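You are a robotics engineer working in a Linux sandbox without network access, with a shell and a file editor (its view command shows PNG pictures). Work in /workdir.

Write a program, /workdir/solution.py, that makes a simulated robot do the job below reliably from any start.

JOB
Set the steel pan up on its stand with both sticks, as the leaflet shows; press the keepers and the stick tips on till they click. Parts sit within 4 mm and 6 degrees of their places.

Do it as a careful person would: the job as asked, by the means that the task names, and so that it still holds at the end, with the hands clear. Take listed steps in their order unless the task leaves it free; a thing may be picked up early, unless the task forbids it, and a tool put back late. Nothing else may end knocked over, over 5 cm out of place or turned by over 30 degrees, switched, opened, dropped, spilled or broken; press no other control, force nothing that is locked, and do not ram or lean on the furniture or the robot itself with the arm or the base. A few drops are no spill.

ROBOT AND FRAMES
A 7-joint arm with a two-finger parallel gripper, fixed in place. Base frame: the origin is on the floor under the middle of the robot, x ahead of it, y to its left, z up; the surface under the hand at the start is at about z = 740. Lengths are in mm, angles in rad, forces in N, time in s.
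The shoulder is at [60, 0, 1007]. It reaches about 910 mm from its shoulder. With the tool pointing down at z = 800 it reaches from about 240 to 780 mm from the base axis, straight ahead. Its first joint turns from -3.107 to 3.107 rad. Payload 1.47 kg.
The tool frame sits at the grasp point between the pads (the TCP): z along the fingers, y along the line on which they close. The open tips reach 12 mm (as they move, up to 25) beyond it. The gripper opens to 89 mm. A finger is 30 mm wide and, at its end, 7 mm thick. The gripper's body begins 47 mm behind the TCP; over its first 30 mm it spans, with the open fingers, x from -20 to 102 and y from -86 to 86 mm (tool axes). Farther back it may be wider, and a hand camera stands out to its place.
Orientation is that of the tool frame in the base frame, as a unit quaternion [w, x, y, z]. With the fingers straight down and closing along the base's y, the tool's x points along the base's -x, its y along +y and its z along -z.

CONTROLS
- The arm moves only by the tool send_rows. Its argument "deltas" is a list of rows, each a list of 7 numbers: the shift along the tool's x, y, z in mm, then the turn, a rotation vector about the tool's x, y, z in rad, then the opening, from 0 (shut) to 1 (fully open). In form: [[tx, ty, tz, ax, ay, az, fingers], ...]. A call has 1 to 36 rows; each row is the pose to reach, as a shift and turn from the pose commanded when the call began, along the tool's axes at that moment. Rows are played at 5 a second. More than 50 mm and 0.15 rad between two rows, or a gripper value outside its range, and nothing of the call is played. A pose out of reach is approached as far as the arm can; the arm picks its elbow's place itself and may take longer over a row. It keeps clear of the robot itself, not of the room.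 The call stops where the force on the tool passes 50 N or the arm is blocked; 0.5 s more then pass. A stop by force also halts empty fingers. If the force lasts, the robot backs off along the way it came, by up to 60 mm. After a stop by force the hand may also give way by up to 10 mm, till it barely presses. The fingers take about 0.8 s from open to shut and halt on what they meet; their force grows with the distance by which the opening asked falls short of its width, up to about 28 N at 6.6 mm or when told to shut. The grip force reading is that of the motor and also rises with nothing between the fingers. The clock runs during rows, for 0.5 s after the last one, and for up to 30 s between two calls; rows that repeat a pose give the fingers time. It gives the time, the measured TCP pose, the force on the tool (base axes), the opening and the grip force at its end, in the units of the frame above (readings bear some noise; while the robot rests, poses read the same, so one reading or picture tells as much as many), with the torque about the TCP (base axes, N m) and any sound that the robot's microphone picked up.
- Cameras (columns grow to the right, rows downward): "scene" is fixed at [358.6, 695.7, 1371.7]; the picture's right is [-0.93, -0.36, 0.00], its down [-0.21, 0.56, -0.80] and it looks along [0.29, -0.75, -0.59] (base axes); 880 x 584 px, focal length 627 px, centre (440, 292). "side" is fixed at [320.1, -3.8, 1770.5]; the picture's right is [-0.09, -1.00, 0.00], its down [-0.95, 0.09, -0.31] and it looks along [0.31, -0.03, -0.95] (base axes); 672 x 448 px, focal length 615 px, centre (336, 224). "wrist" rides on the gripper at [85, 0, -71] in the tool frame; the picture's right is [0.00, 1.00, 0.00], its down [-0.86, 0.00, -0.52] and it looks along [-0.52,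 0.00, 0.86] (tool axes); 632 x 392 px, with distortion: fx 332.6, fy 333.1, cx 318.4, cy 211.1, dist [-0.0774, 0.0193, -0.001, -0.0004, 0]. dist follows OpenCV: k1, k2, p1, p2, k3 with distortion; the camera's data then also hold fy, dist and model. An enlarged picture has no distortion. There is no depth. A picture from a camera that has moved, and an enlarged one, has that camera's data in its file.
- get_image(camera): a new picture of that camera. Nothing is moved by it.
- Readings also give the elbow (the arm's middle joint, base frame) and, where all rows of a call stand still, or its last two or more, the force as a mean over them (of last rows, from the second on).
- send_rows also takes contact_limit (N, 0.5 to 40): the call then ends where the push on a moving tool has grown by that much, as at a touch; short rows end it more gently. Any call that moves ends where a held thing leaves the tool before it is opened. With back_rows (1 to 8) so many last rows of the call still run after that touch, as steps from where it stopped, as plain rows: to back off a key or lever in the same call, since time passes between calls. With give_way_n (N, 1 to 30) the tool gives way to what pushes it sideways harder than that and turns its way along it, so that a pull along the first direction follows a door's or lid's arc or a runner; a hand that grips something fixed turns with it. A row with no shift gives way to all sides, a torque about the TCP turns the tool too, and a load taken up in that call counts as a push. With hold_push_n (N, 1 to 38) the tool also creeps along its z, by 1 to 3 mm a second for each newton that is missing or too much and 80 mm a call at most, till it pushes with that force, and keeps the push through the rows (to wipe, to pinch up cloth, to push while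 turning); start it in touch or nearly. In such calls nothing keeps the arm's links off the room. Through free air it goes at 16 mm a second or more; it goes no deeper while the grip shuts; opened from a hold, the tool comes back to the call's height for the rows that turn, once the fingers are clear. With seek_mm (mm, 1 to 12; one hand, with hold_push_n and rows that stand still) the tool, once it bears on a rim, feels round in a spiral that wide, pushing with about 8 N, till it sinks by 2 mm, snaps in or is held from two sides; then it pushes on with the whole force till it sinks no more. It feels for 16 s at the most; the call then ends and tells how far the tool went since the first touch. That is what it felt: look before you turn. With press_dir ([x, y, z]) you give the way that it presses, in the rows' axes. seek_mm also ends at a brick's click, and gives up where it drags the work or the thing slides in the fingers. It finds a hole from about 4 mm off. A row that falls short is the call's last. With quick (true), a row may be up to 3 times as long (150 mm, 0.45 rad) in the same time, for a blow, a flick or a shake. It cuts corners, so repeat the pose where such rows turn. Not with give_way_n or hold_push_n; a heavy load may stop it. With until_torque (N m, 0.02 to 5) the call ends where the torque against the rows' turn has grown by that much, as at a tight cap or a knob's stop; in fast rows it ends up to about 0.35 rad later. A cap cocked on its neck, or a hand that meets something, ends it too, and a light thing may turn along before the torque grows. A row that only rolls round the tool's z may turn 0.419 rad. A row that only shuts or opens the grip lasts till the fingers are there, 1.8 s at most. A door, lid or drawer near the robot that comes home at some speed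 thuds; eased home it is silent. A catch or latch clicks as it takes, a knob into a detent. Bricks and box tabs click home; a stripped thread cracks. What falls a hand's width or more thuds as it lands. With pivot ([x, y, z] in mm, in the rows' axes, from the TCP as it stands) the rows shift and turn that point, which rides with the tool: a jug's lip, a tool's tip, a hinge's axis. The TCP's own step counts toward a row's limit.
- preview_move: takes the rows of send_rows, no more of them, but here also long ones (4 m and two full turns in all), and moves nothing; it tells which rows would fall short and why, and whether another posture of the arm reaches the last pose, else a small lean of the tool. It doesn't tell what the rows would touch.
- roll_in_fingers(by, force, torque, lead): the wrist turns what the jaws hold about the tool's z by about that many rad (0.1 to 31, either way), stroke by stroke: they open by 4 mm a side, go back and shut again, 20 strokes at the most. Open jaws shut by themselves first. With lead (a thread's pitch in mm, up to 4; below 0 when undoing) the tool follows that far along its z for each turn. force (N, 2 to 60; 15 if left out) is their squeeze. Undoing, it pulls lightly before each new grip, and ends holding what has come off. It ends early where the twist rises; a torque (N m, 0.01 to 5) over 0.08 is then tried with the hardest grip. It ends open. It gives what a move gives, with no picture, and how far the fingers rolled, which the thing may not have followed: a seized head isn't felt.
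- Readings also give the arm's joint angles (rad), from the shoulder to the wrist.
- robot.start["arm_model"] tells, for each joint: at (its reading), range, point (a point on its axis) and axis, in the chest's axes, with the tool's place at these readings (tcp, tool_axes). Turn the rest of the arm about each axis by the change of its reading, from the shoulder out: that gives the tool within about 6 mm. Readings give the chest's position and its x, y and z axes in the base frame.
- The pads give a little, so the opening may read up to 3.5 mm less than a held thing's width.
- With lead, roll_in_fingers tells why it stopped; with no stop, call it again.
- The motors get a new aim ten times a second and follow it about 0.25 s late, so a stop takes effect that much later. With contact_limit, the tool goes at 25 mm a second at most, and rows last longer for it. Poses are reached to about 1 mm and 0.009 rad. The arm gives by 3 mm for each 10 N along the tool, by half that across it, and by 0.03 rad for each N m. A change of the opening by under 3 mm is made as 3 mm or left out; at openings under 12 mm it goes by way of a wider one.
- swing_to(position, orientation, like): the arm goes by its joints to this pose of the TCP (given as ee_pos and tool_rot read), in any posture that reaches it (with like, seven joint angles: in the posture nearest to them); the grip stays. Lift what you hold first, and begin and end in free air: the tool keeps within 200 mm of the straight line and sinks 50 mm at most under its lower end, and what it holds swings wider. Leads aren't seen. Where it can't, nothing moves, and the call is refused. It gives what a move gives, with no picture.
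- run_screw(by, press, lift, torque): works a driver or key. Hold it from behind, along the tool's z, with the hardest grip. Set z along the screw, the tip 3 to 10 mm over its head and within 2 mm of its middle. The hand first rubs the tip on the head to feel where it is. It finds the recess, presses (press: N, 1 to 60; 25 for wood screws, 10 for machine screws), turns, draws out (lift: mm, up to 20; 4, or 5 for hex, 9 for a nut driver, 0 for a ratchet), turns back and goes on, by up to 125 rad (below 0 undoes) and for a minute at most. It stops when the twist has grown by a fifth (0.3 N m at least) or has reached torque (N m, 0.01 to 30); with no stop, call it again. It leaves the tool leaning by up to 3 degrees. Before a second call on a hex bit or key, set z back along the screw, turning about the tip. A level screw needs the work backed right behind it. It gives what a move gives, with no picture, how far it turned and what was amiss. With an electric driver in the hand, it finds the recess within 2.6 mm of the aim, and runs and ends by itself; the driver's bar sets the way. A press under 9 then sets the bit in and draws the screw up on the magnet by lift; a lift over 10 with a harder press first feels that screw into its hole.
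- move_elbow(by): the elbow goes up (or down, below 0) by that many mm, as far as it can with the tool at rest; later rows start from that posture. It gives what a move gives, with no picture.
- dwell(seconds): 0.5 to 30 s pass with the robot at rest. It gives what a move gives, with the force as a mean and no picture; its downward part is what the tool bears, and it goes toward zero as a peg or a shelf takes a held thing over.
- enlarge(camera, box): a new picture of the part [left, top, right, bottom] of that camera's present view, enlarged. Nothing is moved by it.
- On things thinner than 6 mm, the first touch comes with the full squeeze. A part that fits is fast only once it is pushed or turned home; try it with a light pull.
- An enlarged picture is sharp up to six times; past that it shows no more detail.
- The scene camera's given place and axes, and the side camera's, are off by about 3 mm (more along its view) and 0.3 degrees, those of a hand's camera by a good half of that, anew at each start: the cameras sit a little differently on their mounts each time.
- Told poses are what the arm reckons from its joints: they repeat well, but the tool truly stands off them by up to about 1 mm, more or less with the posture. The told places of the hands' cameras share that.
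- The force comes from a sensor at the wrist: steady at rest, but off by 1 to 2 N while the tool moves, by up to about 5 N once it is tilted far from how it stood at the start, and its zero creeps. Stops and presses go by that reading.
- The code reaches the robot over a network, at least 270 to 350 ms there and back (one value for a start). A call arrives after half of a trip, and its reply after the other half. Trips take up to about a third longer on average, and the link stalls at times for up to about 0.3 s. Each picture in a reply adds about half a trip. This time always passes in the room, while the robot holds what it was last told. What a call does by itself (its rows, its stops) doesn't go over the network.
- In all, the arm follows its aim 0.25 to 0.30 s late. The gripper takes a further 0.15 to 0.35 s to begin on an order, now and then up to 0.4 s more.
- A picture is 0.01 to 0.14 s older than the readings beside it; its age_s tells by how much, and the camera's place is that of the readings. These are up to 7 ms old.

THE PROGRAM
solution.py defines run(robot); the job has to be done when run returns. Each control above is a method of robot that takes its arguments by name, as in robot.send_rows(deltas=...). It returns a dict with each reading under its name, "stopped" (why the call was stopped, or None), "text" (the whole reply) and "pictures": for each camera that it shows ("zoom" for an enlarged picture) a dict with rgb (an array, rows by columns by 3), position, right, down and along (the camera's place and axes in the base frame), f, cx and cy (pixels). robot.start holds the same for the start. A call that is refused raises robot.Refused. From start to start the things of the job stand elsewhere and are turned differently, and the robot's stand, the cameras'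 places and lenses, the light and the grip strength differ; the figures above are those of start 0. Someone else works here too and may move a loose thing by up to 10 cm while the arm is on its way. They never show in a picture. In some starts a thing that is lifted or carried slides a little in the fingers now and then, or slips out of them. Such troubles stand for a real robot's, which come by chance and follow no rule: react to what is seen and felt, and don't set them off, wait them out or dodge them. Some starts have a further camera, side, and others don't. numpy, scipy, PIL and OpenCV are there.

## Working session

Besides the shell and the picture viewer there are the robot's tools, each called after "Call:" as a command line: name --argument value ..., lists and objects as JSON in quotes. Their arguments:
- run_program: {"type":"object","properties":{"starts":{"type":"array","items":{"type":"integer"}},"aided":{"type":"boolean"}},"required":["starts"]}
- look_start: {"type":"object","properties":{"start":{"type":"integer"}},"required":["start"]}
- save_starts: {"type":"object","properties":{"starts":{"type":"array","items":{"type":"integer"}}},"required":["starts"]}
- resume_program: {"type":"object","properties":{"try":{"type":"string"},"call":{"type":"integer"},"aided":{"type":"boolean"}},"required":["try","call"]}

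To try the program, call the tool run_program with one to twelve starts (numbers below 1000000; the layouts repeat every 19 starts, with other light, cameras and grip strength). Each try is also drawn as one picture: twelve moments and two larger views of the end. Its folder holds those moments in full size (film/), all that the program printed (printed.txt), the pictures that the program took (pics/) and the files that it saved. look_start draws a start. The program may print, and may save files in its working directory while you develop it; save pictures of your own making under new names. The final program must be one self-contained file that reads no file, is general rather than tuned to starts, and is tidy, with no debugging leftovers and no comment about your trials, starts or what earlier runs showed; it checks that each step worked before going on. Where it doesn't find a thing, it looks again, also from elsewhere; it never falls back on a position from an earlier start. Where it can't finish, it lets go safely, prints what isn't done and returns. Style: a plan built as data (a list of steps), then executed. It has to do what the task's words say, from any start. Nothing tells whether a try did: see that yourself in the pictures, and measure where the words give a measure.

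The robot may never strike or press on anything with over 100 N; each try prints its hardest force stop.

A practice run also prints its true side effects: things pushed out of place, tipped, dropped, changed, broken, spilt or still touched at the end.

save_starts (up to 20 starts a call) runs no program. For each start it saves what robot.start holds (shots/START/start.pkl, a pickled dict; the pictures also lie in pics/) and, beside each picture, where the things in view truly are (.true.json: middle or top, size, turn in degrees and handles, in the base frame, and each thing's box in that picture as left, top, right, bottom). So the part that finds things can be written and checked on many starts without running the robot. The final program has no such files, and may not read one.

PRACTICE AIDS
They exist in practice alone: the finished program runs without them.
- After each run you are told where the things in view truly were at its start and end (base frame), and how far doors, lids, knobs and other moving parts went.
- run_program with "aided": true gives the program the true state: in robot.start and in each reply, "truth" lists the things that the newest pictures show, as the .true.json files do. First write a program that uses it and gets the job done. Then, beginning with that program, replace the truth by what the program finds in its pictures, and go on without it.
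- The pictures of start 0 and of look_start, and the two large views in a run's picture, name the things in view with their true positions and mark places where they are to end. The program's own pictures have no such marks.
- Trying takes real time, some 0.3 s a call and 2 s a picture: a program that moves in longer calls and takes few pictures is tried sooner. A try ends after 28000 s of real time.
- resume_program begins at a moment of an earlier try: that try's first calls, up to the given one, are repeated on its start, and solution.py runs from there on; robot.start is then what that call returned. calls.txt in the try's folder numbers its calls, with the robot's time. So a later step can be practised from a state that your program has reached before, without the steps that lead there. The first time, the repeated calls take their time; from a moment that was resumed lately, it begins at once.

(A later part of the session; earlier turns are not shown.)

```bash
cd /workdir; cat src/60_paths.py src/65_moves.py
```

```text
# ---------------------------------------------------------------- keeping clear and within reach

LIFT, HOVER, DRAW = 30.0, 10.0, 70.0


def wrist_of(T):
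    """Where the forearm ends for this pose of the tool."""
    axis = T[:3, 2]
    point = T[:3, 3] - 247 * axis
    out = point - SHOULDER - (point - SHOULDER) @ axis * axis
    return point - 76 * out / np.linalg.norm(out)


def wrist_joints(T):
    """About how the wrist's joints stand with the elbow up: the forearm's twist, the bend and the hand's roll."""
    axis, wrist = T[:3, 2], wrist_of(T) - SHOULDER
    for _ in range(2):
        length, outward = np.linalg.norm(wrist), unit(wrist * [1, 1, 0])
        pitch = np.arcsin(wrist[2] / length) - np.arccos(min(1, (length ** 2 + 34700) / (702 * length))) - 0.223
        forearm = np.cos(pitch) * outward + np.sin(pitch) * UP
        out = unit(forearm - forearm @ axis * axis)
        wrist = T[:3, 3] - 247 * axis - 76 * out - SHOULDER
    under = np.sin(pitch) * outward - np.cos(pitch) * UP
    return (np.arccos(np.clip(unit(axis - forearm @ axis * forearm) @ under, -1, 1)),
            np.arccos(np.clip(forearm @ axis, -1, 1)), np.arccos(np.clip(out @ T[:3, 0], -1, 1)))


def cramp(T):
    """How much a pose strains the wrist's joints; from 1 on it is too much."""
    forearm, bend, roll = wrist_joints(T)
    flip = max(0, forearm - 0.5) * (0.45 - bend) / 0.2
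    return max(0, flip, (forearm - 1.4) / 0.6, (0.25 - bend) / 0.25, (roll - 2.4) / 0.4) + roll / 50


def overreach(T):
    """By how much a pose is too far from the robot, or too near to it."""
    arm = wrist_of(T) - SHOULDER
    inward = max(0.0, -unit(arm[:2]) @ T[:2, 2])
    return max(0.0, np.linalg.norm(arm) + 40 * inward - 643, 280 - np.linalg.norm(T[:2, 3]))


def bearing(T):
    return np.arctan2(*(wrist_of(T) - SHOULDER)[1::-1])


def pulled_in(T, by):
    return shift(-by * np.cos(bearing(T)), -by * np.sin(bearing(T))) @ T


def turned(T, like, pivot):
    """The pose T, turned about a point in the tool's frame till it is oriented like another."""
    return shift(*apply(T, pivot) - apply(like, pivot)) @ like


def skewed(T, angle):
    """The pose T, turned about the upright through the pads."""
    return turned(T, turn(z=angle) @ T, [0, 0, 18])


def unwound(A, B, pivot):
    """Poses from A to B along which the pivot goes straight and the hand rolls the way that its last joint can."""
    head, goal = [bearing(T) + wrap(np.arctan2(T[0, 1], -T[1, 1]) - bearing(T)) for T in (A, B)]
    return [turned(shift(*apply(B, pivot) * s - apply(A, pivot) * s) @ A,
                   turn(z=head + (goal - head) * s) @ between(turn(z=-head) @ A, turn(z=-goal) @ B, s), pivot)
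            for s in np.linspace(0, 1, 2 + int(2 * abs(goal - head)))[1:]]


def ways(A, B, pivot):
    """Ways from A to B: out towards the robot, across on a slope or at some height, and in again."""
    low, top = sorted((A[2, 3], B[2, 3]))
    for pulls in (*product((0, 70, 140, 210), (0, 70)), (0, 140), (140, 140), (-30, 0), (0, -30)):
        first, last = [pulled_in(T, by) for T, by in zip((A, B), pulls)]
        for first in (first, turned(first, B, pivot)) if pulls[0] else (first,):
            yield [A, *unwound(A, first, pivot), *unwound(first, last, pivot), B]
            for height in (low, *(top + np.array([0, 20, 45, 70, 100, 135, 175, 220]))):
                over = [shift(z=height - T[2, 3]) @ T for T in (first, last)]
                out, back = [max(pair, key=lambda T: T[2, 3]) for pair in zip((first, last), over)]
                yield [A, *unwound(A, out, pivot), over[0], *unwound(*over, pivot), back, B]


class Room:
    """Tells how clear of the things around it the hand is, with a load (shape, pose in the tool) if it has one."""

    def __init__(self, points, table, opening, load=None):
        self.points, self.table = points, table
        boxes = [(s.at, s) for s in (*fingers(opening).solids, *knuckles(opening), *HAND_BODY)]
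        boxes += [(load[1] @ s.at, s) for s in load[0].solids] if load else []
        self.frames = np.array([inv(T @ shift(*(s.low + s.high) / 2)) for T, s in boxes])
        self.halves = np.array([(s.high - s.low) / 2 for _, s in boxes])
        self.pivot = apply(load[1], load[0].middle) if load else np.zeros(3)
        self.tips = fingers(opening).points
        self.bulk = np.concatenate([s.points for s in (*knuckles(opening), *HAND_BODY)]
                                   + ([apply(load[1], load[0].points)] if load else []))
        corners = np.concatenate([apply(T @ inv(s.at), s.points) for T, s in boxes])
        self.low, self.high = corners.min(0) - 30, corners.max(0) + 30

    def gap(self, T):
        """The least distance to anything, up to 30 mm; below 0 where they would meet."""
        local = apply(inv(T), self.points)
        local = local[((local > self.low) & (local < self.high)).all(1)]
        beyond = np.abs(self.frames[:, :3, :3] @ local.T + self.frames[:, :3, 3:]) - self.halves[..., None]
        gaps = np.linalg.norm(np.maximum(beyond, 0), axis=1) + np.minimum(beyond.max(1), 0)
        wrist = wrist_of(T)
        forearm = SHOULDER + 120 * UP - wrist
        high = self.points[self.points[:, 2] > wrist[2] - 130] - wrist
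        along = np.clip(high @ forearm / (forearm @ forearm), 0, 1)
        return min(gaps.min(initial=30), np.linalg.norm(high - along[:, None] * forearm, axis=1).min(initial=82) - 52,
                   apply(T, self.bulk)[:, 2].min() - self.table)

    def strain(self, T):
        """How bad a pose is to work in; infinite if it can't be used."""
        if T[2, 2] > -0.45 or abs(T[2, 1]) > 0.65 or apply(T, self.tips)[:, 2].min() < self.table - 1.5:
            return np.inf
        over, joints = overreach(T), cramp(T)
        gap = self.gap(T) if over < 6 and joints < 1 else -np.inf
        if gap < -1.5:
            return np.inf
        return 0.2 * max(0, 14 - gap) ** 2 + 100 * (gap < 0.5) + 25 * over + 100 * joints + 100 * abs(T[2, 1])

    def visit(self, T, rise, backs=(0,)):
        """The strain of reaching in to a pose and rising from it, after drawing back by one of backs."""
        strain = self.strain(T)
        if np.isfinite(strain):
            strain += min(back + self.strain(shift(z=rise) @ T @ shift(z=-back)) for back in backs)
            strain += max(0, 5 - self.gap(T @ shift(z=-30))) ** 2
        return strain

    def way_up(self, T, rise):
        """The poses that lift a load clear; where something is over it, they draw it out from there first."""
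        def risk(way):
            gap = min(self.gap(pose) for pose in divide(way, 6))
            return 100 * max(0, 3 - gap) + 25 * overreach(way[-1]) + np.linalg.norm((way[1] - way[0])[:3, 3])

        first = shift(z=6) @ T
        outs = [first @ shift(z=-back) for back in (0, DRAW / 2, DRAW)]
        outs += [shift(by * np.cos(a), by * np.sin(a)) @ first for by in (25, 55) for a in np.arange(8) * np.pi / 4]
        return min(([first, out, shift(z=rise - 6) @ out] for out in outs), key=risk)

    def route(self, A, B, clearance=None):
        """The best way from A to B that keeps clear; given a map of clearance, it keeps low over the open table."""
        def price(way):
            points = np.array([apply(T, self.pivot) for T in way])
            along, toll = np.linspace(points[:-1], points[1:], 12), np.zeros((12, len(way) - 1))
            if clearance is not None:
                toll += 0.015 * (along[..., 2] - points[:, 2].min())
                toll += np.maximum(60 - clearance[cells_of(along)], 0) ** 2 / 900
            return np.linalg.norm(np.diff(points, axis=0), axis=1) @ (1 + toll.mean(0))

        ends = [(T[:3, 3], self.gap(T) - 1.5, overreach(T) + 1) for T in (A, B)]
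        best, chosen = 8000.0, None
        for way in sorted(ways(A, B, self.pivot), key=price):
            cost = price(way)
            for T in divide(way, 18, 0.15) if cost < best else ():
                wanted = min(25, *[gap + 0.15 * np.linalg.norm(T[:3, 3] - at) for at, gap, _ in ends])
                gap = self.gap(T)
                cost += 0.3 * max(0, wanted - gap) ** 2 + 8000 * (gap < min(wanted, 3))
                cost += 300 * max(0, overreach(T) - max(over for _, _, over in ends)) + 1000 * max(0, cramp(T) - 1)
                if cost >= best:
                    break
            if cost < best:
                best, chosen = cost, way
        if chosen is None:
            raise Trouble("there is no clear way")
        return [T for before, T in zip(chosen, chosen[1:]) if not np.allclose(before, T)] or [B]


# ---------------------------------------------------------------- choosing how to take a part

SKEWS = np.array([-55, -30, 30, 55]) * DEG


@dataclass(eq=False)
class Move:
    """The next move of a part: to its seat, or else to a rest from which it can be taken better."""
    cost: float
    part: Thing
    grip: Grip
    opening: float = 0.0         # of the fingers on their way to it
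    skew: float = 0.0            # how far they come in turned from the grip; the part turns as they close
    start_turn: np.ndarray = None    # the part's own turns that suit the grip at the two ends
    end_turn: np.ndarray = None
    rest: np.ndarray = None

    @property
    def tool(self):
        return skewed(self.part.pose @ self.grip.pose, self.skew)


class Planner:
    """Finds the move that leaves the hand most room; a failed grip is the less likely to be chosen again."""

    def __init__(self, scene):
        self.scene = scene
        self.tried = []
        self.blanks = 0              # how often it has found no move at all

    def rooms(self, *skip):
        """A function that gives the room of the empty hand by its opening."""
        points = self.scene.obstacles(*skip)
        return cache(lambda opening: Room(points, self.scene.table, opening))

    def strains(self, kind, poses, slack, rise, skip):
        """For a part at each pose and each grip: the least strain over the part's turns, and which turn gives it."""
        room = self.rooms(*skip)
        table = np.array([[[room(grip.width + slack).visit(pose @ spin @ grip.pose, rise + kind.sag)
                            for spin in kind.turns] for grip in kind.grips] for pose in poses])
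        return table.min(2), table.argmin(2)

    def rests(self, part):
        """Poses in which a part could be laid on the bare table: a few roomy spots for each way and direction."""
        kind, clearance, spots = part.kind, self.scene.clearance(self.scene.obstacles(part)), GRID[::6, ::6].reshape(-1, 2)
        remote = np.abs(np.linalg.norm(spots, axis=1) - 520) / 6 + np.linalg.norm(spots - part.middle[:2], axis=1) / 20
        for rest, angle in product(kind.rests, range(0, 360, 30)):
            if angle and abs(rest[2, 2]) > 0.5 and len(kind.turns) > 2:
                continue
            pose = turn(z=angle * DEG) @ kind.resting(rest)
            room = clearance[cells_of(spots[:, None] + apply(pose, kind.shape.skin[0][::3])[:, :2])].min(1)
            cost = np.where(room > 20, remote - np.minimum(room, 70), np.inf)
            for _ in range(3):
                if np.isfinite(cost.min()):
                    spot = spots[cost.argmin()]
                    yield shift(*spot, self.scene.table + 1) @ pose
                    cost[np.linalg.norm(spots - spot, axis=1) < 130] = np.inf

    def takes(self, part, skews):
        """For each grip, the best way to take the part by it."""
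        kind, room, moves = part.kind, self.rooms(part), []
        points = apply(part.pose, kind.shape.skin[0])
        for grip in kind.grips:
            best = Move(np.inf, part, grip)
            laden = Room(room(0).points, self.scene.table, grip.width, (kind.shape, inv(grip.pose)))
            for spin, skew in product(kind.turns, skews):
                tool, width = skewed(part.pose @ spin @ grip.pose, skew), grip.width
                if skew:
                    x, y, z = np.abs(apply(inv(tool), points)).T
                    width = round(2 * y[(x < 17) & (z < 27)].max(initial=width / 2))
                for slack, cost in ((18, 0), (9, 30)) if width < FULL_OPENING - 18 else ():
                    cost += room(width + slack).visit(tool, LIFT + kind.sag, (0, DRAW))
                    cost += grip.cost + 100 * abs(skew) + 60 * self.tried[:-1].count(grip)
                    if cost < best.cost and (not skew or laden.gap(tool) > -3):
                        best = Move(cost, part, grip, width + slack, skew, spin)
            moves.append(best)
        return moves

    def next_move(self, part, home, depth, skip):
        """The best move for a part that is to end at home; skip are things that the hand may come close to there."""
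        kind, takes = part.kind, self.takes(part, [0])
        if all(np.isinf(take.cost) for take in takes) and not part.racked:
            takes = self.takes(part, SKEWS)
        here = np.array([take.cost for take in takes])
        (there,), (turns,) = self.strains(kind, [home], 8, depth + HOVER, [part, *skip])
        total = here + there + [np.inf if take.skew else 0 for take in takes]
        g = total.argmin()
        direct = replace(takes[g], cost=total[g], end_turn=kind.turns[turns[g]])
        rests = list(self.rests(part)) if direct.cost > 520 and np.isfinite(here.min()) else []
        if not rests:
            return direct
        costs, turns = self.strains(kind, rests, 18, LIFT, [part])
        taking = costs + [grip.cost for grip in kind.grips]
        onward = (taking + there).min(1)
        onward = np.minimum(onward, (taking + (costs + onward[:, None]).min(0)).min(1) + 200)
        middles = np.array([apply(rest, kind.shape.middle) for rest in rests])
        onward += np.linalg.norm(middles - part.middle, axis=1) / 10 + 3 * (middles[:, 2] - self.scene.table)
        total = here + costs + onward[:, None] + 200
        r, g = np.unravel_index(total.argmin(), total.shape)
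        by_rest = replace(takes[g], cost=total[r, g], end_turn=kind.turns[turns[r, g]], rest=rests[r])
        return min(direct, by_rest, key=lambda move: move.cost)
```

```bash
cd /workdir; cat src/70_job.py; cat build.sh
```

```text
# ---------------------------------------------------------------- the job

@dataclass(eq=False)
class Step:
    """One part to be let down into, over or onto its place."""
    name: str
    kind: Kind
    seat: np.ndarray             # where it ends, on the plinth
    depth: float                 # how far it goes in
    hosts: tuple = ()            # the seats of the parts whose tops it goes on
    slack: float = 4.0           # how far short of its seat it may be let go
    clicks: bool = False
    from_front: float = 0.0      # how far it is slid in level, between its hosts


SIDES = ("right", "left")
PLAN = [
    *[Step(f"{side} fork post", POST_KIND, T, 32) for side, T in zip(SIDES, SOCKETS)],
    Step("brace", BRACE_KIND, shift(z=52), 134, tuple(SOCKETS)),
    Step("pan", PAN_KIND, shift(z=20 + SLOT_FLOOR + 3.5 - PIN_HEIGHT), 26, tuple(SOCKETS), slack=12, from_front=135),
    *[Step(f"{side} keeper", KEEPER_KIND, T @ shift(z=POST_HEIGHT - 11.5), 11.5, (T,), slack=5, clicks=True)
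      for side, T in zip(SIDES, SOCKETS)],
    *[Step(f"{side} stick", STICK_KIND, T, 30) for side, T in zip(SIDES, HOLDERS)],
    *[Step(f"{side} stick tip", TIP_KIND, T @ shift(z=STICK_HEIGHT - 16.3), 16.3, (T,), slack=7.5, clicks=True)
      for side, T in zip(SIDES, HOLDERS)],
]
ATTEMPTS = 14
SURVEY = [shift(570, y, 1080) @ hand(0, 28 * DEG) for y in (-280, 0, 280)]
SECOND_SURVEY = [shift(x, y, 1050) @ hand(np.arctan2(y, x), tilt * DEG)
                 for x, y, tilt in ((380, 330, 20), (640, 200, 35), (400, 0, 20), (640, -200, 35), (380, -330, 20))]
PARK = pulled_in(SURVEY[1], 80)
NUDGES = [(0, 0), (0, 0), (2, 0), (-2, 0), (0, 2), (0, -2)]
PLINTH_SPREAD = (1.5, 1.5, 0.5, 0.002, 0.002, 0.008)


class DeadEnd(Trouble):
    """A trouble that trying again won't mend."""


class Worker:
    def __init__(self, robot):
        self.arm = Arm(robot)
        self.scene = Scene(self.arm)
        self.stale = True        # whether the table has to be looked over before the next move
        self.move = None         # the move under way, while its part is in the hand
        self.grasp = None        # the part's pose in the tool frame when it was taken or last slid
        self.hold = None         # the same as last seen
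        self.origin = None       # where it was taken from

    # ---- moving

    def room(self, opening, *skip):
        part = self.move and self.move.part
        return Room(self.scene.obstacles(part, *skip), self.scene.table, opening, part and (part.kind.shape, self.hold))

    def holding(self):
        return self.arm.width > (self.arm.opening + 0.45 if self.move.part.kind.soft else self.move.grip.width * 0.6)

    def mind_part(self):
        if self.move and not self.holding():
            part, self.move = self.move.part, None
            self.scene.things.remove(part)
            raise Trouble(f"the {part.kind.name} has left the fingers")

    def go(self, *poses, **options):
        stopped = self.arm.move(*poses, **options)
        self.mind_part()
        if stopped:
            raise Trouble(stopped)

    def unwind(self, room):
        """Bring the arm back to its usual posture, high over the table."""
        arm, high = self.arm, shift(z=0.8 * self.move.part.kind.shape.size if self.move else 0) @ PARK
        if arm.move(*room.route(arm.aim, high), step=25):
            arm.move(shift(z=max(0, high[2, 3] - arm.aim[2, 3])) @ arm.aim)
        if arm.pose[2, 3] > high[2, 3] - 80:
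            arm.swing(high)
        self.mind_part()

    def travel(self, goal, opening=None):
        arm, room = self.arm, self.room(max(self.arm.width, opening or 0))
        if arm.wrist_flipped or arm.elbow_aside and not self.move:
            self.unwind(room)
        arm.opening = arm.opening if opening is None else opening
        way = room.route(arm.aim, goal, self.scene.clearance(room.points) if self.move else None)
        self.go(*way, step=25 if self.move else 40)

    # ---- looking

    def begin(self):
        arm, scene = self.arm, self.scene
        arm.swing(pulled_in(SURVEY[0 if arm.pose[1, 3] < 0 else -1], 80))
        views = [scene.look()]
        arm.grip(25)
        scene.calibrate([*views, scene.look()])

    def look_around(self, kind):
        """Survey the table, and again from other places unless the things of this kind all stand ready."""
        scene, views = self.scene, []
        for poses in (SURVEY, SECOND_SURVEY):
            for pose in poses if poses[0][1, 3] * self.arm.aim[1, 3] > 0 else poses[::-1]:
                self.travel(pose, FULL_OPENING)
                views.append(scene.look())
            if not scene.find_plinth(views):
                continue
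            scene.survey(views)
            for other in filter(scene.missing, COUNTS):
                for centre in patches(scene, other, views):
                    if scene.missing(other) and self.inspect(other, centre):
                        scene.map_clutter(views)
            in_order = not scene.missing(kind) and all(part.pose[2, 2] > 0.9 for part in scene.loose(kind))
            if in_order or poses is SECOND_SURVEY and scene.loose(kind):
                self.stale = False
                return
        raise DeadEnd(f"the {kind.name} or the plinth is nowhere to be seen")

    def inspect(self, kind, centre):
        """Look at a place closely from several sides, and add the thing of this kind that lies there, if any."""
        scene, room, options, views = self.scene, self.room(FULL_OPENING), [], []
        across = np.cross(unit(centre * [1, 1, 0]), UP)
        around = centre + 8 * np.array(list(product((-1, 0, 1), (-1, 0, 1), (0, 1))))
        for head, tilt, distance in product(range(0, 360, 30), (0, 20, 40), 0.65 * kind.shape.size + np.array([135, 190, 260])):
            tool = turn(*across * tilt * DEG) @ hand(head * DEG)
            along = (tool @ scene.mount)[:3, 2]
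            tool = shift(*centre - distance * along) @ tool @ shift(*-scene.mount[:3, 3])
            if along[2] < -0.6 and room.gap(tool) > 15:
                options.append((room.strain(tool) + distance / 4 + 300 * scene.hidden(around, tool @ scene.mount), along, tool))
        for _ in range(4):
            costs = [cost + sum(200 * np.exp(-8 * np.sum((along - view.pose[:3, 2]) ** 2)) for view in views)
                     for cost, along, _ in options]
            if np.isfinite(min(costs, default=np.inf)):
                self.travel(options[np.argmin(costs)][2], FULL_OPENING)
                views.append(scene.look())
        thing = views and identify(scene, kind, centre, views)
        if thing:
            scene.things.append(thing)
        return thing

    def hosts(self, step):
        return [t for seat in step.hosts for t in self.scene.mounted() if np.allclose(t.seat, seat)]

    def sight_part(self, view):
        """Find how the part sits in the fingers: it may have slid down, and then hang askew from its very top."""
        scene, part, pads = self.scene, self.move.part, view.tool @ shift(z=15)
        swing = np.clip(part.kind.shape.size / 4000, 0.015, 0.04)
        held = (1, 0.6, 1, 0.012, swing, 0.012)
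        part.pose = view.tool @ self.grasp
        _, support, merit = scene.fit(part, [view], held, 8, pads)
        guesses = [(slide, 0, (0.6, 0.6, 5, 0.012, 1.5 * swing, 0.012)) for slide in np.arange(4, part.kind.sag + 1, 10)]
        guesses += [(part.kind.sag - 6, skew, (2, 2, 5, 0.06, 0.08, 0.03)) for skew in (-0.25, -0.1, 0.1, 0.25) if support < 0.6]
        best, slid = 5 + 1.2 * max(merit, 0), None
        level = shift(*pads[:3, 3]) @ turn(z=np.arctan2(-pads[0, 1], pads[1, 1]))
        for slide, skew, spread in guesses:
            part.pose = level @ turn(x=skew) @ shift(z=-slide) @ inv(level) @ view.tool @ self.grasp
            pose, support, merit = scene.fit(part, [view], spread, 20, level)
            if merit > best and support > 0.7:
                best, slid = merit, inv(view.tool) @ pose
        self.grasp = self.grasp if slid is None else slid
        part.pose = view.tool @ self.grasp
        scene.locate(part, [view], held, 8, pads)
        self.hold = inv(view.tool) @ part.pose

    def sight_plinth(self, view):
        """Bring the plinth's pose up to date; false only if it ought to show well in this view and doesn't."""
        scene, plinth = self.scene, self.scene.plinth
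        return (view.inside(view.project(apply(plinth.pose, PLINTH.skin[0]))).mean() < 0.2
                or scene.locate(plinth, [view], PLINTH_SPREAD, 5) or scene.fit(plinth, [view], PLINTH_SPREAD, 5)[2] > -12)

    def sight_place(self, step, view):
        """Find the part's poses at the mouth of its place and at home."""
        scene, drifts = self.scene, []
        if not self.sight_plinth(view):
            raise Trouble("the plinth is not where it was")
        for host in self.hosts(step):
            host.pose = scene.seated(host, host.seat)
            scene.locate(host, [view], (0.4, 0.4, 0.5, 0.01, 0.01, 0.015), 4)
            top = [0, 0, host.kind.shape.size]
            drifts.append(apply(inv(scene.plinth.pose) @ host.pose, top) - apply(host.seat, top))
        drift = np.mean(drifts, 0) if drifts else np.zeros(3)
        skew = (drifts[0][1] - drifts[-1][1]) / 224 if drifts else 0.0
        mouth = scene.plinth.pose @ shift(*drift[:2], step.depth) @ step.seat @ turn(z=skew)
        return mouth, scene.plinth.pose @ step.seat

    def sits(self, step, part):
        """Whether a part is in its place, as far as is known; one that clicks home may still stand proud."""
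        miss = untwist(inv(self.scene.seated(part, step.seat)) @ part.pose)
        return (np.linalg.norm(miss[:2]) < 5 and abs(miss[2]) < (step.slack if step.clicks else 4)
                and np.linalg.norm(miss[3:5]) < (15 if step.clicks else 6) * DEG)

    def check(self, step, part):
        """Make sure that the part sits in its place, looking again from elsewhere if need be; returns the part."""
        scene = self.scene
        for back in (0, 50):
            if back:
                self.arm.move(pulled_in(shift(z=back) @ self.arm.aim, 25))
            view = scene.look()
            self.sight_plinth(view)
            part.pose = scene.seated(part, step.seat)
            if scene.locate(part, [view], (2, 2, 3, 0.012, 0.012, 0.02), 9) and self.sits(step, part):
                return part
        scene.things.remove(part)
        part = self.inspect(step.kind, part.middle)
        if not part or not self.sits(step, part):
            raise Trouble(f"the {step.name} doesn't sit in its place")
        return part

    # ---- handling

    def reach(self, move):
        """Bring the open fingers round the part, looking at it twice on the way."""
        arm, part, room = self.arm, move.part, self.room(move.opening)
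        near = 48 if part.racked or part.kind is PAN_KIND else 28
        above = max(move.tool @ shift(z=-near - 45), shift(z=45) @ move.tool @ shift(z=-near),
                    key=lambda T: min(room.gap(T), 4))
        self.travel(pulled_in(above, 2 * overreach(above)), move.opening)
        for back, reach in ((near, 8), (0, 4)):
            spread, frame = (STANDING_LOOSE, None) if part.racked else (LYING_FLAT, shift(*part.middle))
            if not self.scene.locate(part, [self.scene.look()], spread, reach, frame):
                self.scene.things.remove(part)
                raise Trouble(f"the {part.kind.name} is not where it was")
            if back:
                self.go(move.tool @ shift(z=-back), step=15)
        if arm.move(move.tool @ shift(z=2 - near), move.tool, step=3, contact_limit=4):
            if np.linalg.norm((arm.pose - move.tool)[:3, 3]) > 4:
                raise Trouble(f"the fingers don't get to the {part.kind.name}")
            arm.move(shift(z=1) @ arm.aim)

    def pick(self, move):
        arm, part, grip = self.arm, move.part, move.grip
        part.pose = part.pose @ move.start_turn
        self.reach(move)
        gently = part.kind.soft and not move.skew
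        arm.grip(grip.width - 2.5 if gently else 0)
        for _ in range(4):
            if gently and not arm.opening + 0.45 < arm.width < grip.width + 1:
                arm.grip(arm.opening)
        self.move, self.origin = move, move.tool @ inv(grip.pose)
        self.grasp = self.hold = inv(grip.pose)
        if not self.holding() or arm.width > (move.opening - 6 if move.skew else grip.width + 2):
            self.move = None
            raise Trouble(f"the fingers closed to {arm.width} mm on the {part.kind.name}")
        rise = LIFT + part.kind.sag
        way = [shift(z=rise) @ arm.aim] if part.racked else self.room(arm.width).way_up(arm.aim, rise)
        self.go(*way, step=6)

    def line_up(self, step):
        """Bring the part over its place, looking at both; returns the tool's poses at the mouth and at home."""
        for _ in range(5):
            view = self.scene.look()
            self.sight_part(view)
            mouth, home = [T @ self.move.end_turn @ inv(self.hold) for T in self.sight_place(step, view)]
            goal, points = shift(z=HOVER) @ mouth, apply(self.hold, step.kind.shape.points)
            if (np.abs(apply(goal, points) - apply(self.arm.aim, points)).max(0) < [1, 1, 3]).all():
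                break
            if self.room(self.arm.width).gap(goal) < -6:
                raise Trouble(f"the {step.kind.name} sits too crooked in the fingers")
            self.go(shift(z=max(0, goal[2, 3] - self.arm.aim[2, 3])) @ self.arm.aim, goal, step=3)
        return mouth, home

    def lower(self, mouth, home, limit):
        """Let the part down till it bears on something; returns how far short of home that is."""
        inside = between(mouth, home, 6 / (mouth[2, 3] - home[2, 3]))
        rows = divide([self.arm.aim, shift(z=HOVER - 2) @ mouth, inside], 1.7)
        rows += divide([inside, shift(z=4) @ home], 40) + divide([shift(z=4) @ home, shift(z=-4 - limit) @ home], 1.5)
        self.arm.play(rows, contact_limit=limit)
        self.mind_part()
        return self.arm.pose[2, 3] - home[2, 3]

    def push_on(self, home):
        """Grip a soft part hard now that it has met its place, and push it on; returns whether it went."""
        arm, touch, gentle = self.arm, self.arm.pose[2, 3], self.arm.opening
        arm.grip(0)
        arm.move(pulled_in(shift(z=-16) @ home, 2.5), step=2, contact_limit=15)
        self.mind_part()
        if arm.clicked or arm.pose[2, 3] < max(touch - 3.5, (home @ self.hold @ self.move.grip.pose)[2, 3] + 5):
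            return True
        self.go(shift(z=touch + 1 - arm.aim[2, 3]) @ arm.aim)
        arm.grip(gentle)
        return False

    def insert(self, step):
        for front in (step.from_front, 0) if step.from_front else (0,):
            over = self.scene.plinth.pose @ shift(0, -front, step.depth + HOVER + step.kind.sag)
            self.travel(over @ step.seat @ self.move.end_turn @ inv(self.hold))
        self.arm.clicked = False
        for number, nudge in enumerate(NUDGES):
            mouth, home = [shift(*nudge) @ T for T in self.line_up(step)]
            short = self.lower(mouth, home, 4 if step.kind.soft else 14 if number else 8)
            if short < step.depth + 3 and self.push_on(home) if step.kind.soft else short < step.slack:
                return
            self.go(shift(z=HOVER) @ mouth, step=4)
            self.grasp = inv(self.move.grip.pose)
        raise Trouble(f"the {step.name} doesn't go in")

    def set_down(self, pose):
        """Let the part down till it stands at this pose, on the table or in the rack."""
        self.travel(shift(z=LIFT + self.move.part.kind.sag) @ pose @ inv(self.hold))
        for nudge in NUDGES:
            self.sight_part(self.scene.look())
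            home = shift(*nudge) @ pose @ inv(self.hold)
            self.go(shift(z=LIFT) @ home, step=4)
            self.arm.move(shift(z=-10) @ home, step=2, contact_limit=4)
            if self.arm.pose[2, 3] < home[2, 3] + 8 or nudge is NUDGES[-1]:
                return
            self.go(shift(z=LIFT) @ home, step=4)

    def let_go(self):
        """Open the fingers a little and draw them back."""
        arm = self.arm
        if self.move:
            self.move.part.pose, self.move = arm.pose @ self.hold, None
        arm.grip(min(FULL_OPENING, arm.width + 8))
        arm.move(arm.aim @ shift(z=-60), step=8, contact_limit=8)

    def press(self, step, part):
        """Push the part home with the shut fingertips, harder each time till it clicks."""
        arm, room = self.arm, self.room(0, part)
        top = apply(part.pose, [0, 0, part.kind.shape.points[:, 2].max() + tip_depth(0)])
        touch = min((shift(*top) @ hand(a * DEG) for a in range(0, 360, 15)), key=room.strain)
        self.travel(shift(z=15) @ touch, 0)
        for force in (20, 40, 40):
            # the arm gives outward under the push, so the push slants inward
            arm.move(shift(z=3) @ touch, pulled_in(shift(z=-force - 8) @ touch, 0.12 * (force + 8)),
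                     step=2, contact_limit=force)
            self.go(shift(z=6) @ touch, step=4)
            if arm.clicked:
                break
        self.go(shift(z=60) @ touch, step=10)
        if not arm.clicked:
            raise Trouble(f"the {step.name} doesn't click")

    # ---- the steps

    def choose(self, step, planner):
        """The best next move of any part that would do; one that has fallen over comes first."""
        scene = self.scene
        home, skip = scene.plinth.pose @ step.seat, self.hosts(step) if step.from_front else []
        moves = [planner.next_move(part, home, step.depth, skip) for part in scene.loose(step.kind)]
        move = min(moves, key=lambda m: m.cost + np.linalg.norm(m.part.middle - home[:3, 3]) / 20 + 1000 * m.part.pose[2, 2])
        if not np.isfinite(move.cost):
            scene.things.remove(move.part)
            planner.blanks += 1
            raise (Trouble if planner.blanks < 3 else DeadEnd)(f"the {step.kind.name} can't be taken where it lies")
        planner.tried.append(move.grip)
        return move

    def perform(self, step, planner):
        """Bring a step on by one move; returns whether it is done."""
        scene = self.scene
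        if self.stale or not scene.loose(step.kind):
            self.look_around(step.kind)
        part = next((part for part in scene.loose(step.kind) if self.sits(step, part)), None)
        if not part:
            move = self.choose(step, planner)
            self.pick(move)
            if move.rest is not None:
                self.set_down(move.rest @ move.end_turn)
                self.let_go()
                scene.things.remove(move.part)
                self.stale = not self.inspect(step.kind, move.part.middle)
                return False
            self.insert(step)
            self.let_go()
            part = self.check(step, move.part)
        if step.clicks and not self.arm.clicked:
            self.press(step, part)
            part = self.check(step, part)
        part.seat = step.seat
        return True

    def put_back(self):
        """Set the part down where it was taken from or, failing that, on what is under it."""
        arm, part = self.arm, self.move.part
        try:
            arm.move(shift(z=LIFT + part.kind.sag) @ arm.aim, step=6, contact_limit=8)
            self.mind_part()
            self.set_down(self.origin)
        except Trouble as trouble:
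            print(f"Putting it back: {trouble}")
            if self.move:
                arm.move(shift(z=self.scene.table - arm.aim[2, 3]) @ arm.aim, step=4, contact_limit=3)
        if self.move and part.kind.hollow:
            self.scene.things.remove(part)

    def recover(self):
        """Get the hand free after a trouble."""
        self.stale = True
        if self.move:
            self.put_back()
        self.let_go()

    def achieve(self, step):
        planner = Planner(self.scene)
        for _ in range(ATTEMPTS):
            try:
                if self.perform(step, planner):
                    return True
            except Trouble as trouble:
                print(f"{step.name}: {trouble}")
                if isinstance(trouble, DeadEnd):
                    return False
                self.recover()
        return False

    def park(self):
        try:
            self.travel(PARK, FULL_OPENING)
        except Trouble as trouble:
            print(f"The hand stays where it is: {trouble}")


def run(robot):
    worker = Worker(robot)
    worker.begin()
    left = list(PLAN)
    while left and worker.achieve(left[0]):
        left.pop(0)
    worker.park()
    print("Not done: " + ", ".join(step.name for step in left) if left else "Done.")
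cd /workdir; cat src/*.py > core.py
if [ "$1" = final ]; then cp core.py solution.py; else cat core.py dev.py $1 > solution.py; fi
(cd /tmp && python3 -c "import sys; sys.path.insert(0,'/workdir'); sys.dont_write_bytecode=True; import solution")
```

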